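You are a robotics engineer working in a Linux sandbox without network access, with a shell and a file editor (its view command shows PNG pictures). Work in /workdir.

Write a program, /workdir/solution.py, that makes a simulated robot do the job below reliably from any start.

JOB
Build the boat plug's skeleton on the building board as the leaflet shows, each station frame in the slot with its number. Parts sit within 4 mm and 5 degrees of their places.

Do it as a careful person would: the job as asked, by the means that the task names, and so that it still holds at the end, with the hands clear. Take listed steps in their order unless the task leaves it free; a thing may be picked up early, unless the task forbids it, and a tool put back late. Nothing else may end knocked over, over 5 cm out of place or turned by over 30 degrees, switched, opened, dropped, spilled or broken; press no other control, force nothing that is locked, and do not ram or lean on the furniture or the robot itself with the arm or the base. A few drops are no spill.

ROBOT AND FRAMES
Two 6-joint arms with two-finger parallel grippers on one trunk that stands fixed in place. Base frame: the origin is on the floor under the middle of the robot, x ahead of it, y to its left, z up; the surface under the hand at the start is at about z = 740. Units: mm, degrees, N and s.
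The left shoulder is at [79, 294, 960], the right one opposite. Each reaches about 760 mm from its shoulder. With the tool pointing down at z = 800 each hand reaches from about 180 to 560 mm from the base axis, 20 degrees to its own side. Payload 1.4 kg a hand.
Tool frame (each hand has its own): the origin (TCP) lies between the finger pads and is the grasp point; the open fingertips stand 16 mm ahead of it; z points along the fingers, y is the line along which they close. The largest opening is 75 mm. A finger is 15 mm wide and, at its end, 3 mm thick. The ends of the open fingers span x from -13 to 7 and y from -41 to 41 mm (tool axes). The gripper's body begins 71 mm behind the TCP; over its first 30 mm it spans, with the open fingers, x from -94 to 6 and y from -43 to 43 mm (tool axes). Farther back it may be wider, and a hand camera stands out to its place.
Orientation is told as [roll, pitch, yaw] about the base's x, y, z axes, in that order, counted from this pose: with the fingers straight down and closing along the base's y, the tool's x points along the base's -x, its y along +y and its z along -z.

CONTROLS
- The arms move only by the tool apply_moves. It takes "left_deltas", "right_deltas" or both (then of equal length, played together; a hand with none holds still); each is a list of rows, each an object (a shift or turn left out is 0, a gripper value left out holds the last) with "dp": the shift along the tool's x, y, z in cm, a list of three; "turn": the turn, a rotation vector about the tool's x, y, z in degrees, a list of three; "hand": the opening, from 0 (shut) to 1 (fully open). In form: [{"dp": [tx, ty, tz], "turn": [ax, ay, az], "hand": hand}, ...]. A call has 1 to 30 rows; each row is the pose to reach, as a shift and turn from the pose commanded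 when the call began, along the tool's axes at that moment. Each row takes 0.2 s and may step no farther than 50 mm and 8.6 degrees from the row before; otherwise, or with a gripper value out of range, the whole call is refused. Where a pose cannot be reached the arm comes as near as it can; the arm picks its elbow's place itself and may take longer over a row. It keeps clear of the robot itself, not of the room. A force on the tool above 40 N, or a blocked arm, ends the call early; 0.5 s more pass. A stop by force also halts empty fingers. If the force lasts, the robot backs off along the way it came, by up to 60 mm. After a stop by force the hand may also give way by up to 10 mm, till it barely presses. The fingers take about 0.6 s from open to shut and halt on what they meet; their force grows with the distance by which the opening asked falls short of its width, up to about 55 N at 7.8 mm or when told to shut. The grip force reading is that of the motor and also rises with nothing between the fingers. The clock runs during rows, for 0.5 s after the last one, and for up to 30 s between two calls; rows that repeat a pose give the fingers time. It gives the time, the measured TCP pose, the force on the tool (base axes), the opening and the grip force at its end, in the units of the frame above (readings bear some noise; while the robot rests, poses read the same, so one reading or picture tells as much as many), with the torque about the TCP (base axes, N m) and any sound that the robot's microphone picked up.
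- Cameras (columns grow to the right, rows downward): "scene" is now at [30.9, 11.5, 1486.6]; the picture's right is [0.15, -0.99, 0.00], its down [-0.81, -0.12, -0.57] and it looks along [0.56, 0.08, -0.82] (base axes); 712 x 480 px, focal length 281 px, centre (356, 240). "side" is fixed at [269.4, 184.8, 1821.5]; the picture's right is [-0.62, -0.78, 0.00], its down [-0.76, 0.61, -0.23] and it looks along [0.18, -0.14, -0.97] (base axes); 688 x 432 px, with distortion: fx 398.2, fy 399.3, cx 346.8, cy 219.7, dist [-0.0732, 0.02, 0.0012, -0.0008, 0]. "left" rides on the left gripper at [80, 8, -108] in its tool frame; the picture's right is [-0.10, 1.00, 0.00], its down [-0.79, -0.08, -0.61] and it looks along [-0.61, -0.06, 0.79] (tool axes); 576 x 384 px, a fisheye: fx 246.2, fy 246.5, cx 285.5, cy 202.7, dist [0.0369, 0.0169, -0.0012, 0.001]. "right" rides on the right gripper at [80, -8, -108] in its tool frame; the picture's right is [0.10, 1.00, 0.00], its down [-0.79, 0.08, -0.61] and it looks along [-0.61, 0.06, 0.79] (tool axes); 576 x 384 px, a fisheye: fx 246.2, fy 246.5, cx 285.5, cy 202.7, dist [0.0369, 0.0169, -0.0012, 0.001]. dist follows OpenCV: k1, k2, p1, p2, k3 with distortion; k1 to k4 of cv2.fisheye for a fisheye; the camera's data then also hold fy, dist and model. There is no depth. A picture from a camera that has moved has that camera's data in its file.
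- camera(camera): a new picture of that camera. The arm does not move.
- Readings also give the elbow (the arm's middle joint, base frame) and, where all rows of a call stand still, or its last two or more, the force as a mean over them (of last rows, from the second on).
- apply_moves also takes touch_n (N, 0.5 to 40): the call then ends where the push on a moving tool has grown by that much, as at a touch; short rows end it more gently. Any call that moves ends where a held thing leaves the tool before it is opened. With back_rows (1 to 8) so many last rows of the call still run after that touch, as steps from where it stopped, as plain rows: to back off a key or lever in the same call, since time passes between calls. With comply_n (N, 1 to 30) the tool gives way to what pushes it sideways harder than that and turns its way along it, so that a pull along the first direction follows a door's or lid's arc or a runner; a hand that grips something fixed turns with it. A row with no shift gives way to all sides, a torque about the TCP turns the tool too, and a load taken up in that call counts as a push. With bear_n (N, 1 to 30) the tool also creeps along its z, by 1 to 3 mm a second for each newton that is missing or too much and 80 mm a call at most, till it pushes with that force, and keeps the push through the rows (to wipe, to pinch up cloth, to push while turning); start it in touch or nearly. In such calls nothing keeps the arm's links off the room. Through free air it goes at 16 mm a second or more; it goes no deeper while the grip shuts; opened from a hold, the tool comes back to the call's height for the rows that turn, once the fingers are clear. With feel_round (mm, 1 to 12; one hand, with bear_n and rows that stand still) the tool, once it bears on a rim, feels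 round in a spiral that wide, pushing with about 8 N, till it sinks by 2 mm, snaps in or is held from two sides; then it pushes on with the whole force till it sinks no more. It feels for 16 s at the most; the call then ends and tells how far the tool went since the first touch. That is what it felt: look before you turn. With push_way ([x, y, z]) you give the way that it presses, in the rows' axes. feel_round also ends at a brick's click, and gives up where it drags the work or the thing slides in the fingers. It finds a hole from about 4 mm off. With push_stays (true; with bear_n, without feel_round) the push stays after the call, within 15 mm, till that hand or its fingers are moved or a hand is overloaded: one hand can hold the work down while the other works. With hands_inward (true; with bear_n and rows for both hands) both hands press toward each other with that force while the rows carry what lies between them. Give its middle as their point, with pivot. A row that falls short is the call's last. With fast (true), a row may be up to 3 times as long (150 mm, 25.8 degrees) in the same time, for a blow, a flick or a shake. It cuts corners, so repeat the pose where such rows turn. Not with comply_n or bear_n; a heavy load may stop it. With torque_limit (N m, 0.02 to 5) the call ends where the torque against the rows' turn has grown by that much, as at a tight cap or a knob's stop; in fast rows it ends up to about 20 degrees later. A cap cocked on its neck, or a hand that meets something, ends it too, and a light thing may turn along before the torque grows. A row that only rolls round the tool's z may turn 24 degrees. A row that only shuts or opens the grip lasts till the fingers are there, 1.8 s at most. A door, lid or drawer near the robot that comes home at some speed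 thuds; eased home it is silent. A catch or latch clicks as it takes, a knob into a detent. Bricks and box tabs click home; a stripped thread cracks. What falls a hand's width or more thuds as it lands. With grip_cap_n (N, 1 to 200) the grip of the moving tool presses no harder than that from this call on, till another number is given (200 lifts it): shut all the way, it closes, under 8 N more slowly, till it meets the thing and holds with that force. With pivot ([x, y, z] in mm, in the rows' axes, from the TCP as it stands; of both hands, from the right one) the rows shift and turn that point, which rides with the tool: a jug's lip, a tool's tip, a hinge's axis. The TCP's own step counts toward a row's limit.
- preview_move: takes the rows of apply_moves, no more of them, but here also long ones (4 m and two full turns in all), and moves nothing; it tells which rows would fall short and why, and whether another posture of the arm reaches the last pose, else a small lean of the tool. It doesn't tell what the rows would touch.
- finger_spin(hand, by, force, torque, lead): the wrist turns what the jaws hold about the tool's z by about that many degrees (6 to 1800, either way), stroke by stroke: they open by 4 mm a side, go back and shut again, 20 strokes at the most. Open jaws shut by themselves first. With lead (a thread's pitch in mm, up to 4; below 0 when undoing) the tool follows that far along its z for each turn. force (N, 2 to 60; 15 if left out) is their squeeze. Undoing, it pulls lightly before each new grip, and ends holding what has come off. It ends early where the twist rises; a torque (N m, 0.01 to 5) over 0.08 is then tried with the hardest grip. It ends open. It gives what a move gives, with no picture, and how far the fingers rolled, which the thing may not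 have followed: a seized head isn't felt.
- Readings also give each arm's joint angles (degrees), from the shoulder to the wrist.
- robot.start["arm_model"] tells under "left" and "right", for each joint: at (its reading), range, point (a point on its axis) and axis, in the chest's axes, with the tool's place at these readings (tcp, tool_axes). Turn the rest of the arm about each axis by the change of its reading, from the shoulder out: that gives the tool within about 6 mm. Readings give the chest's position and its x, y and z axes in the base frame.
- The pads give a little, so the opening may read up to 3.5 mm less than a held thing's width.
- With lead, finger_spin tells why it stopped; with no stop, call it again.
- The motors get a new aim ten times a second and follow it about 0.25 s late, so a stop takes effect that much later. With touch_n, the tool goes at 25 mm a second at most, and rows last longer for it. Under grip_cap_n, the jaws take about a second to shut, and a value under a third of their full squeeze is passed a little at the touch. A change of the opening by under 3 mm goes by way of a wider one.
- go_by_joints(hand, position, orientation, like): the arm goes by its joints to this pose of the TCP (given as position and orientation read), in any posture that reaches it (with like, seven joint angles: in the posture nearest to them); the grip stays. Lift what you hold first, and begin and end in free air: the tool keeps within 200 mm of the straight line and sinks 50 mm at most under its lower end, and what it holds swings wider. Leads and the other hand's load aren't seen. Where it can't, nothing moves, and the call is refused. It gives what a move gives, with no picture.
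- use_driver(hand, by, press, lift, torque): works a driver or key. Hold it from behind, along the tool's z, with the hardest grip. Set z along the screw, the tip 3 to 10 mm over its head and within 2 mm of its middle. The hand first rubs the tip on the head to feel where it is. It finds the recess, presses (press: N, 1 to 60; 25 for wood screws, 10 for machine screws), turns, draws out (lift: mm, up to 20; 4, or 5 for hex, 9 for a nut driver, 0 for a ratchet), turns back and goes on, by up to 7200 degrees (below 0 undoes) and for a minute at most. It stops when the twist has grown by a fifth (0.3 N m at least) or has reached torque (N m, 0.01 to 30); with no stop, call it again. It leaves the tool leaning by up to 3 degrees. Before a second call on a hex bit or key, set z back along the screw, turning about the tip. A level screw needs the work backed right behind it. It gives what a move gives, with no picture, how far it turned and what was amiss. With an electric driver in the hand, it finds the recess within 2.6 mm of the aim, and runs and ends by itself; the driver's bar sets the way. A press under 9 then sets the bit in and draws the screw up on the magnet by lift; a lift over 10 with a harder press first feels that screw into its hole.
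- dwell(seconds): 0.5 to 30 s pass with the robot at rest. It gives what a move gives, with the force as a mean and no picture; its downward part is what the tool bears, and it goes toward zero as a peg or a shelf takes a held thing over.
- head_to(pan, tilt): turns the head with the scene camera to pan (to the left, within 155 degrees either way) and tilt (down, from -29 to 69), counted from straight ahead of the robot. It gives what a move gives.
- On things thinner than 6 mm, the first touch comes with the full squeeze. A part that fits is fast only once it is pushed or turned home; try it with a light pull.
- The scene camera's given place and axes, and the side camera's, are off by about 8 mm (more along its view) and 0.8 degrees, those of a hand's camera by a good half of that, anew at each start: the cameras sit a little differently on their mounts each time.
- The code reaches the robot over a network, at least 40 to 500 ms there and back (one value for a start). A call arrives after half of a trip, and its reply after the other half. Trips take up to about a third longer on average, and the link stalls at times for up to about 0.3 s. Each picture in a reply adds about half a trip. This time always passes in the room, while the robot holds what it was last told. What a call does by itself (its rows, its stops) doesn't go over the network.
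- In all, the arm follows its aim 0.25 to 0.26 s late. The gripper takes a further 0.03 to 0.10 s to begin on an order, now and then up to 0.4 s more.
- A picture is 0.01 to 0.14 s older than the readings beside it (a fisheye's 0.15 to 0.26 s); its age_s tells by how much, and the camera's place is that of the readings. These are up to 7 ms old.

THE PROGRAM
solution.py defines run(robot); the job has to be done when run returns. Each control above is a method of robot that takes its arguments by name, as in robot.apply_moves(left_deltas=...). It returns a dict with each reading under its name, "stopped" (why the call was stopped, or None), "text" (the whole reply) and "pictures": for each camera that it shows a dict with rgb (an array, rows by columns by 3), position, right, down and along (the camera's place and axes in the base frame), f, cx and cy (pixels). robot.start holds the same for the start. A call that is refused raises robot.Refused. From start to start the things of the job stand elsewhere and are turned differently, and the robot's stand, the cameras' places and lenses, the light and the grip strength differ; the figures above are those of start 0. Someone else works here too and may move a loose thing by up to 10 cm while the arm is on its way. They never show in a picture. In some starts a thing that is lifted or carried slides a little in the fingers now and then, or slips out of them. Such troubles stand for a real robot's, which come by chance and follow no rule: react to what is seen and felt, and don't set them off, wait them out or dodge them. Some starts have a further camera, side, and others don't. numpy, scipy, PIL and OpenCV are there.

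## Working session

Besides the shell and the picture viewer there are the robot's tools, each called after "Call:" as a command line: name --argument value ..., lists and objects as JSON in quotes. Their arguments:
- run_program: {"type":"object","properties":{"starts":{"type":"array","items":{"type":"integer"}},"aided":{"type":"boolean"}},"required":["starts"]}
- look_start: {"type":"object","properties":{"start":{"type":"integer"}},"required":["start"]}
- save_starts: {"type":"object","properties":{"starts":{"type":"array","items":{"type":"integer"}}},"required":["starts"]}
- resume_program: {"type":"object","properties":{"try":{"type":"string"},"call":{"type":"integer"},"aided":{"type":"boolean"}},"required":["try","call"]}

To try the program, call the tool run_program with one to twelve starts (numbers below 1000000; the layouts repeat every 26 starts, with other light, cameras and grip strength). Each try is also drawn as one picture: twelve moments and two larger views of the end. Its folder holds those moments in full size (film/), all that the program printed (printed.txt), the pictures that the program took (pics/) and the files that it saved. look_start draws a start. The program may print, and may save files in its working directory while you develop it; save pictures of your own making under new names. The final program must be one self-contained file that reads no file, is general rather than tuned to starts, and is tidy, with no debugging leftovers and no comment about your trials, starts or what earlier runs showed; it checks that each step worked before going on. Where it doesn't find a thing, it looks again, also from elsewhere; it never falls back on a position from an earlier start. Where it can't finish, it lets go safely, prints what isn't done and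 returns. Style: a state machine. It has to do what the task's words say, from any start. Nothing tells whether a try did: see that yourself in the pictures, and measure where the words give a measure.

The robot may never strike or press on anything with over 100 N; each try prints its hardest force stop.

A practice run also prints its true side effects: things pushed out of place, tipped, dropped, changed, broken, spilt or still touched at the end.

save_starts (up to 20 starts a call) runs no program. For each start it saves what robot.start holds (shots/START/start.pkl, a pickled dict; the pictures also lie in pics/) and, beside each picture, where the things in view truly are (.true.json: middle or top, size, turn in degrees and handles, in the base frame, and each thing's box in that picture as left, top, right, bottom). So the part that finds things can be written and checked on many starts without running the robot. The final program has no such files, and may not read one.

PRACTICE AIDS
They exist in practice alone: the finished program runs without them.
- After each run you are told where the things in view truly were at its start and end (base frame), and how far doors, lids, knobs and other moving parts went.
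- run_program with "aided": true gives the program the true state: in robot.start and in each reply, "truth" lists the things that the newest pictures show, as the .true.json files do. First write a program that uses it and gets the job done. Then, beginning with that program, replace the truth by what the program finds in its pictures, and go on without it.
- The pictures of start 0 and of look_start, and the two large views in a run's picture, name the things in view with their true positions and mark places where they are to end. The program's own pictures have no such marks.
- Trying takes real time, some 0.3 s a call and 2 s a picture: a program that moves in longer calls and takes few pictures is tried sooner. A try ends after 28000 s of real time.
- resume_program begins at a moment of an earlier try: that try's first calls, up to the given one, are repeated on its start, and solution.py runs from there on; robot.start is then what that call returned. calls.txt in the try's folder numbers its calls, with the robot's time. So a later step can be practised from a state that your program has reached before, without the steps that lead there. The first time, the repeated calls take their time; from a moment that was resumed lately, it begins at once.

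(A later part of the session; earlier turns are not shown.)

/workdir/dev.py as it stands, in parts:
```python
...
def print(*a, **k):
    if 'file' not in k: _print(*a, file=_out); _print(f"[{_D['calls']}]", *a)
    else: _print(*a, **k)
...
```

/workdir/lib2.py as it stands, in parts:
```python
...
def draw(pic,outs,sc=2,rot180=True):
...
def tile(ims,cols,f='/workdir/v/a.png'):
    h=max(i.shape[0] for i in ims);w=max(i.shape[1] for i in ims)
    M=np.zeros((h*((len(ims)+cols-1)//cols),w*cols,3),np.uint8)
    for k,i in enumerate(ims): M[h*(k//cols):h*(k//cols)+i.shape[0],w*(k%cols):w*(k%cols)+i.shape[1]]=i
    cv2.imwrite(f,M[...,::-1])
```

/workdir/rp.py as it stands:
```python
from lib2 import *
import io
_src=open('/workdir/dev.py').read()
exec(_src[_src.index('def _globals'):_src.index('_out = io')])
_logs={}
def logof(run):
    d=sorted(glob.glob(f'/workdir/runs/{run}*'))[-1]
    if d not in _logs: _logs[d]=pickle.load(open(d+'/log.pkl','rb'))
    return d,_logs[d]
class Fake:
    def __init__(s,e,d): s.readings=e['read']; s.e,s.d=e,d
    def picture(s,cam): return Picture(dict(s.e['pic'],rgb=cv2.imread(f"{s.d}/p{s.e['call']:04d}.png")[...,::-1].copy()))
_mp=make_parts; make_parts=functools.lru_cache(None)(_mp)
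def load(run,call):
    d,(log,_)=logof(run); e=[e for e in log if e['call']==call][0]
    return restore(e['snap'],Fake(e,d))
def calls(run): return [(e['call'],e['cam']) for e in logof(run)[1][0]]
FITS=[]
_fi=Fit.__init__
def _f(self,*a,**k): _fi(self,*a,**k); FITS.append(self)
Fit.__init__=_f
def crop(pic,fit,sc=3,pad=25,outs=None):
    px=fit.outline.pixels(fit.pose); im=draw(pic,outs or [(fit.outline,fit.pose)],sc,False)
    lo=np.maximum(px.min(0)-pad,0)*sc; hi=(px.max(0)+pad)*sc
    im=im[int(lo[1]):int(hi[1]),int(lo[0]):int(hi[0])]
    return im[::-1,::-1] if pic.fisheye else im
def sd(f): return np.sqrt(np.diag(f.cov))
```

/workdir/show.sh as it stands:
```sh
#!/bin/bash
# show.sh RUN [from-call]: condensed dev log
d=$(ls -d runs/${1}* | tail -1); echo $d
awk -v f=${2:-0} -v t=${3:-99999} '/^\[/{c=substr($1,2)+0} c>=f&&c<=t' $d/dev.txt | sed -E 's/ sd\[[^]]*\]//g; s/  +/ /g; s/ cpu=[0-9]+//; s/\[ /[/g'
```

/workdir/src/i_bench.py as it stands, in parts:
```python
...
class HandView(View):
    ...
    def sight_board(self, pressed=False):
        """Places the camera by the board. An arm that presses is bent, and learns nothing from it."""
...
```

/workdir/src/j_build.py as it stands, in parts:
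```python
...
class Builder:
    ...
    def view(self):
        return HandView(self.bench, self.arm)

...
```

```bash
cd /workdir; ./show.sh 017_start4 | grep -E "TRUTH|>>>|plan|Setback|STOPPED" | cut -c1-200; ./show.sh 017_start5 | grep -E "TRUTH|>>>|plan|Setback|STOPPED" | cut -c1-200 | tail -32
```

```text
 plan bow block right 0.5 final [359 -495 787][0 0 -17] [502 -178 805][0 0 0]
 TRUTH bow block est-true [-0.9 0.7 0.9] tilt 0 0.9 yaw -0.7 w 49.1
 TRUTH bow block est-true [0.8 -0.1 -0.7] tilt 0 0.7 yaw -0.1 w 49.1
 >>>> at [-0.28 -1.42 31.05 -0.67 -0.15 0.91] F [0.0, 0.2, 0.2]
 TRUTH bow block est-true [0.2 -0.5 -0.2] tilt 0 0.3 yaw -0.0 w 49.1
 >>>> at [0.32 -0.45 -0.42 -0.11 -0.27 -0.01] F [1.4, 0.7, 6.4]
 >>>> FINAL bow block [-0.19 0.34 -0.32 0.07 0.18 0.06]
 plan stern block left 0.5 final [267 317 793][0 0 -65] [499 199 811][0 0 0]
 TRUTH stern block est-true [0.7 -1.5 0.7] tilt 1 0.8 yaw -0.2 w 29.2
 TRUTH stern block est-true [0.6 -0.2 -0.7] tilt 1 0.9 yaw -0.5 w 29.2
 >>>> at [1.81 3.3 32.25 0.8 -0.32 -0.54] F [-0.8, 0.3, -0.7]
 TRUTH stern block est-true [0.8 0. -0.7] tilt 0 0.1 yaw 0.1 w 29.2
 >>>> at [-0.27 0.04 0.17 0.05 0.11 0.12] F [2.0, -0.6, 6.4]
 >>>> FINAL stern block [-0.38 0.7 1.06 0.42 0.59 0.3 ]
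 plan frame 1 right 19.5 final [473 -329 799][0 -40 0] [470 150 807][0 -40 0]
 TRUTH first station frame est-true [-3. 0.4 -2.9] tilt 0 3.2 yaw -0.2 w 11.6
 TRUTH first station frame est-true [-2.4 -0.8 -4.8] tilt 3 1.6 yaw 0.2 w 11.5
 >>>> at [-5.06 -0.46 26.28 -1.04 1.2 1.21] F [-1.1, -1.8, -0.3]
 TRUTH first station frame est-true [-3.3 -0.2 -4.7] tilt 5 0.5 yaw -0.1 w 11.5
 >>>> at [1.96 -0.26 11.42 -0.08 -0.46 -0.05] F [-2.0, -2.0, 3.4]
 TRUTH first station frame est-true [-2.4 -0.4 -4.9] tilt 6 1.8 yaw 0.6 w 11.5
 >>>> at [7.58 -0.57 11.16 -0.21 -1.74 -0.35] F [-0.9, 0.3, 6.1]
 TRUTH first station frame est-true [-3.2 -0.5 -4.6] tilt 6 1.6 yaw 0.6 w 11.5
 >>>> at [2.75 0.66 24.46 0.25 -1.58 -0.4 ] F [0.6, 0.3, 0.6]
 TRUTH first station frame est-true [-3. -0.8 -4.6] tilt 4 0.4 yaw 0.3 w 11.5
 >>>> at [-5.01 -0.01 -2.54 -0.38 0.09 0.26] F [-0.4, 1.4, 4.7]
 >>>> FINAL frame 1 [-0.21 0.25 2.64 -0.14 -3.38 0.01]
 plan frame 2 left 3.6 final [497 310 801][0 -10 0] [498 97 809][0 -10 0]
 TRUTH second station frame est-true [0. -0.1 0.8] tilt 0 0.3 yaw -0.1 w 11.4
 TRUTH second station frame est-true [-0. -0.1 -0.5] tilt 0 0.3 yaw 0.3 w 11.4
 >>>> at [-2.21 -1.04 30.24 0.06 0.31 -0.69] F [0.0, -0.9, 0.1]
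 TRUTH second station frame est-true [-0.2 0.4 -0.8] tilt 0 0.0 yaw 0.3 w 11.4
 >>>> at [-0.14 0.4 -0.12 -0.01 -0.03 0.32] F [1.5, -0.4, 4.9]
 >>>> FINAL frame 2 [-0.01 0.35 0.13 0.07 -0.01 0.28]
 plan frame 3 right 3.1 final [500 -379 800][0 -20 0] [497 43 809][0 -20 0]
 TRUTH third station frame est-true [-0.4 -0.1 -0.6] tilt 0 0.6 yaw -0.2 w 11.5
 TRUTH third station frame est-true [0.2 0.5 -1.5] tilt 1 0.8 yaw -0.0 w 11.5
 >>>> at [-5.34 -0.62 29.61 -0.23 0.81 0.98] F [0.0, -0.2, 0.0]
 TRUTH third station frame est-true [-0.5 -0.6 -1.1] tilt 0 0.4 yaw -0.2 w 11.5
 >>>> at [-0.57 -1.92 16.97 -0.42 0.12 -0.21] F [-3.3, -1.3, -0.3]
 TRUTH third station frame est-true [-0.3 -0.1 -0.9] tilt 0 0.1 yaw -0.0 w 11.5
 >>>> at [-0.28 -0.11 -0.84 -0.07 -0.05 -0.05] F [-1.4, -1.1, 5.1]
 >>>> FINAL frame 3 [-0.2 -0.03 1. 0.14 0.28 -0.07]
 plan frame 4 left 6.8 final [495 410 800][0 -20 0] [497 -11 809][0 -20 0]
 TRUTH fourth station frame est-true [0.7 -0.2 0.8] tilt 0 0.5 yaw -0.2 w 11.5
 TRUTH fourth station frame est-true [0.3 0. -0.5] tilt 1 0.9 yaw -0.1 w 11.5
 >>>> at [-4.32 0.3 30.57 0.39 0.85 -1.1 ] F [0.1, 0.0, 0.0]
 TRUTH fourth station frame est-true [-0.5 -0.5 0.4] tilt 0 0.2 yaw 0.0 w 11.5
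 >>>> at [-0.43 0.37 0.52 -0.14 -0.16 0.03] F [1.2, -1.8, 10.6]
 >>>> FINAL frame 4 [-0.09 0.38 0.35 -0.06 0.02 0.09]
 plan frame 5 right 1.6 final [501 -279 801][0 -10 0] [499 -65 809][0 -10 0]
 TRUTH fifth station frame est-true [0.2 -0.5 1.5] tilt 1 0.7 yaw -0.2 w 11.4
 TRUTH fifth station frame est-true [-0.1 -0.4 0.1] tilt 1 0.4 yaw -0.5 w 11.4
 >>>> at [-2.39 1.48 31.21 -0.12 0.37 0.52] F [0.8, -0.1, -0.5]
 TRUTH fifth station frame est-true [-0.6 -0.5 -0.5] tilt 1 0.1 yaw -0.2 w 11.4
 >>>> at [-0.57 -0.41 0.59 0.13 -0.07 -0.22] F [0.1, 0.3, 8.6]
 >>>> FINAL frame 5 [-0.29 -0.27 0.64 -0.14 -0.03 -0.17]
 plan frame 6 left 17.5 final [469 360 799][0 -40 0] [471 -120 807][0 -40 0]
 TRUTH sixth station frame est-true [-3.2 -0.4 -0.4] tilt 1 2.4 yaw -1.6 w 11.3
 TRUTH sixth station frame est-true [-4.3 0. -2.4] tilt 1 1.8 yaw -1.3 w 11.3
 >>>> at [-6.15 1.71 23.86 1.12 1.47 -1.26] F [1.2, -0.6, 0.3]
 TRUTH sixth station frame est-true [-3.5 -0.8 -3.7] tilt 4 0.8 yaw -0.8 w 11.3
 >>>> at [2.93 0.05 13.53 -0.27 -0.73 0.15] F [-1.7, -0.6, 4.4]
 TRUTH sixth station frame est-true [-3.4 -1. -3.1] tilt 4 1.3 yaw -0.9 w 11.3
 >>>> at [4.44 -0.06 13.18 -0.04 -1.33 0.14] F [-2.4, -1.9, 9.0]
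 TRUTH sixth station frame est-true [-2.6 -1.6 -1.7] tilt 3 0.8 yaw -1.7 w 11.3
 >>>> at [0.87 2.67 22.57 0.42 -0.72 0.29] F [1.9, -3.0, -0.3]
 TRUTH sixth station frame est-true [-3.4 -1.1 -3.1] tilt 3 0.0 yaw -1.4 w 11.3
 >>>> at [-2.38 -0.1 13.15 0.01 -0.05 -0.45] F [-4.7, 3.5, 3.6]
 TRUTH sixth station frame est-true [-2.9 -0.4 -3.7] tilt 3 0.4 yaw -1.5 w 11.3
 >>>> at [-2.8 -0.12 12.61 0.38 -0.15 -0.47] F [-6.2, 2.2, 5.8]
 TRUTH sixth station frame est-true [-3.8 0.6 -4.4] tilt 3 1.3 yaw -1.4 w 11.3
 >>>> at [-3.03 4.31 20.83 1.19 0.45 -0.36] F [0.2, 0.3, -0.8]
 TRUTH sixth station frame est-true [-3.3 -1.1 -4. ] tilt 4 1.4 yaw -1.1 w 11.3
 >>>> at [6.48 0.14 13.31 0.32 -1.33 -0.05] F [-5.0, 4.3, 5.0]
 TRUTH sixth station frame est-true [-2.9 -1.3 -3.2] tilt 5 2.1 yaw -1.9 w 11.3
 >>>> at [7.3 0.1 13.04 0.63 -1.97 0.05] F [-1.6, -1.5, 6.0]
Setback: the frame 6 does not go in.
 TRUTH fourth station frame est-true [-0.9 -0.1 1.8] tilt 0 1.4 yaw 0.1 w 11.6
 >>>> at [0.11 0.83 1.88 -0.08 -1.43 0.12] F [-0.7, -1.4, 9.2]
 >>>> FINAL frame 4 [0.24 -0.09 0.21 -0.06 0.2 -0.08]
 plan frame 5 right 1.6 final [484 -301 801][0 -10 -1] [484 -87 809][0 -10 0]
 TRUTH fifth station frame est-true [0.2 -0.9 0.4] tilt 0 0.8 yaw -0.2 w 11.3
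 TRUTH fifth station frame est-true [-0.1 -0.3 -0.4] tilt 0 0.5 yaw -0.4 w 11.3
 >>>> at [-3.43 1.88 30.67 0.24 0.46 0.57] F [0.1, 0.3, 0.9]
 TRUTH fifth station frame est-true [-0.4 -0.6 -1.2] tilt 0 0.4 yaw -0.2 w 11.3
 >>>> at [-0.6 -0.44 -0.09 0.29 0.23 -0.19] F [0.1, 0.1, 4.9]
 >>>> FINAL frame 5 [-0.45 -0.36 0.74 -0.21 0.04 -0.18]
 plan frame 6 left 16.6 final [470 339 799][0 -40 0] [468 -141 807][0 -40 0]
 TRUTH sixth station frame est-true [-1.2 1.7 -0.6] tilt 0 0.6 yaw -0.1 w 11.6
 TRUTH sixth station frame est-true [-1.8 -0.4 -2.4] tilt 0 1.0 yaw 0.0 w 11.3
 >>>> at [-3.42 -1.29 29.84 0.12 0.95 -0.98] F [0.4, 0.0, 0.9]
 TRUTH sixth station frame est-true [-1.8 0.1 -2. ] tilt 1 0.3 yaw 0.1 w 11.3
 >>>> at [1.02 0.22 15.23 0.21 0.27 0.07] F [-5.4, 3.4, 4.4]
 TRUTH sixth station frame est-true [-1.3 -0.4 -2.6] tilt 1 0.5 yaw 0.0 w 11.3
 >>>> at [0.6 -0.12 14.67 0.41 0.21 0.02] F [-5.8, 4.4, 2.4]
 TRUTH sixth station frame est-true [-1.9 -0.4 -2.1] tilt 1 1.0 yaw 0.3 w 11.3
 >>>> at [0.82 2.13 25.17 0.89 0.39 0.27] F [0.6, -1.1, -0.2]
 TRUTH sixth station frame est-true [-1.6 0. -2.7] tilt 1 0.3 yaw -0.4 w 11.3
 >>>> at [-0.71 0.19 13.52 0.24 0.13 -0.38] F [-3.1, 2.0, 4.2]
 TRUTH sixth station frame est-true [-1.2 -0.2 -2.4] tilt 1 0.5 yaw -0.4 w 11.3
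 >>>> at [-1.11 0.14 12.83 0.48 -0.07 -0.39] F [-2.8, -2.1, 6.8]
 TRUTH sixth station frame est-true [-1. 0.2 -1.9] tilt 1 0.6 yaw -0.2 w 11.3
 >>>> at [1.15 0.56 26.31 0.56 -0.24 -0.21] F [-0.3, 1.3, -0.8]
 TRUTH sixth station frame est-true [-1.4 0.5 -1.8] tilt 0 0.9 yaw -0.4 w 11.3
 >>>> at [-2.01 0.52 -1.56 0.02 0.95 -0.44] F [-3.6, 5.1, 3.6]
 >>>> FINAL frame 6 [-0.06 -0.61 0.42 -0.23 0.09 -0.29]
 plan stringer right 15.1 final [269 -85 760][0 -20 84] [536 -67 818][0 -20 81]
 TRUTH curved stringer est-true [0.3 0.8 -0.5] tilt 0 0.9 yaw 0.1 w 11.0
Setback: the board is not to be seen.
```

```bash
cd /workdir; cat lib2.py
```

```text
import pickle,json,glob,time,sys
for f in sorted(glob.glob('/workdir/src/*.py')): exec(compile(open(f).read(),f,'exec'))
from cam import start,truth
np.set_printoptions(precision=2,suppress=True,linewidth=200)
I4=np.eye(4)
def draw(pic,outs,sc=2,rot180=True):
    im=cv2.resize(pic.rgb,None,fx=sc,fy=sc,interpolation=cv2.INTER_CUBIC); im=(255*(im/255.)**.8).astype(np.uint8)
    for o,T in outs:
        if not len(o): continue
        px=o.pixels(T); f,w=o.match(T,2.); m=np.abs(o.misses(T,f))
        for q,a,b in zip(px,w,m):
            c=(255,0,255) if a<.3 or b>1.5 else (0,0,255) if b<.6 else (255,255,0)
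            x,y=np.round((q+.5)*sc-.5).astype(int); im[y:y+2,x:x+2]=c
    return im[::-1,::-1].copy() if rot180 and pic.fisheye else im
def tile(ims,cols,f='/workdir/v/a.png'):
    h=max(i.shape[0] for i in ims);w=max(i.shape[1] for i in ims)
    M=np.zeros((h*((len(ims)+cols-1)//cols),w*cols,3),np.uint8)
    for k,i in enumerate(ims): M[h*(k//cols):h*(k//cols)+i.shape[0],w*(k%cols):w*(k%cols)+i.shape[1]]=i
    cv2.imwrite(f,M[...,::-1])
```

```bash
cd /workdir; ./show.sh 017_start2 | tail -22 | cut -c1-220; cat > t13.py <<'E'
exec(open('rp.py').read())
ims=[]
for run in ('017_start2','017_start5'):
    c=calls(run)[-1][0]
    b=load(run,c); v=b.view(); FITS.clear(); v.sight_board(); f=FITS[0]; print(c,f.score,f.count)
    ims.append(draw(v.picture,[(f.outline,f.pose)],2)[:, 200:1000])
tile(ims,2)
E
python3 t13.py
```

```text
[229] t=517 release frame 6 real=601
[231] t=521 inspect frame 6 real=603
 p233 board 0.90/583 [1.39 -0.6 2.15 -0.3 -0.31 0.27]
 p233 seated frame 6 0.76/141 [-0.85 0.1 0.46 0.07 0.57 -0.07]
 >>>> FINAL frame 6 [-0.85 0.1 0.46 0.07 0.57 -0.07]
[233] t=524 survey frame 6 real=606
 p237 find missing [] [0.97, 0.36, 0.97, 0.33, 0.98, 0.94, 1.0, 0.73, 0.94, 0.65]
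[237] t=533 calibrate frame 6 real=614
[237] t=533 read_racks frame 6 real=614
[237] t=533 choose frame 6 real=614
 plan stringer right 15.5 final [261 -37 760][0 -25 85] [536 -52 818][0 -25 81]
[237] t=533 approach stringer real=615
 p240 board 0.79/200 [1.68 2.31 2.99 0.42 -0.34 0.01]
 p240 confirm stringer 0.91/205 [-1.11 1.27 1.15 0.17 0.12 -0.18] | 0.06/161 [-0.38 0.42 -0.06 0. 0. -0.48]
[240] t=542 grasp stringer real=621
 settle right dq [0.07 -0.25 0.1 0.94 0.46 0.21] d [-2. -3.45 0.04] F [-0.7, -1.3, 6.4]
 p245 load 0.64/265 [0.53 -0.05 0.07 -0.1 -0.59 -0.26] | 0.78/264 [0.03 -2.67 2.18 -0.03 0.37 -0.1 ]
 TRUTH curved stringer est-true [-0.2 -2.2 2.5] tilt 0 0.1 yaw -0.9 w 10.9
[245] t=552 carry stringer real=630
[247] t=558 align stringer real=636
 p248 board 0.91/45 [-0.76 0.62 -0.08 0.07 0.08 0.09]
Setback: the board is not to be seen.
248 0.9094042221623897 45
246 0.9328883787506471 43
```

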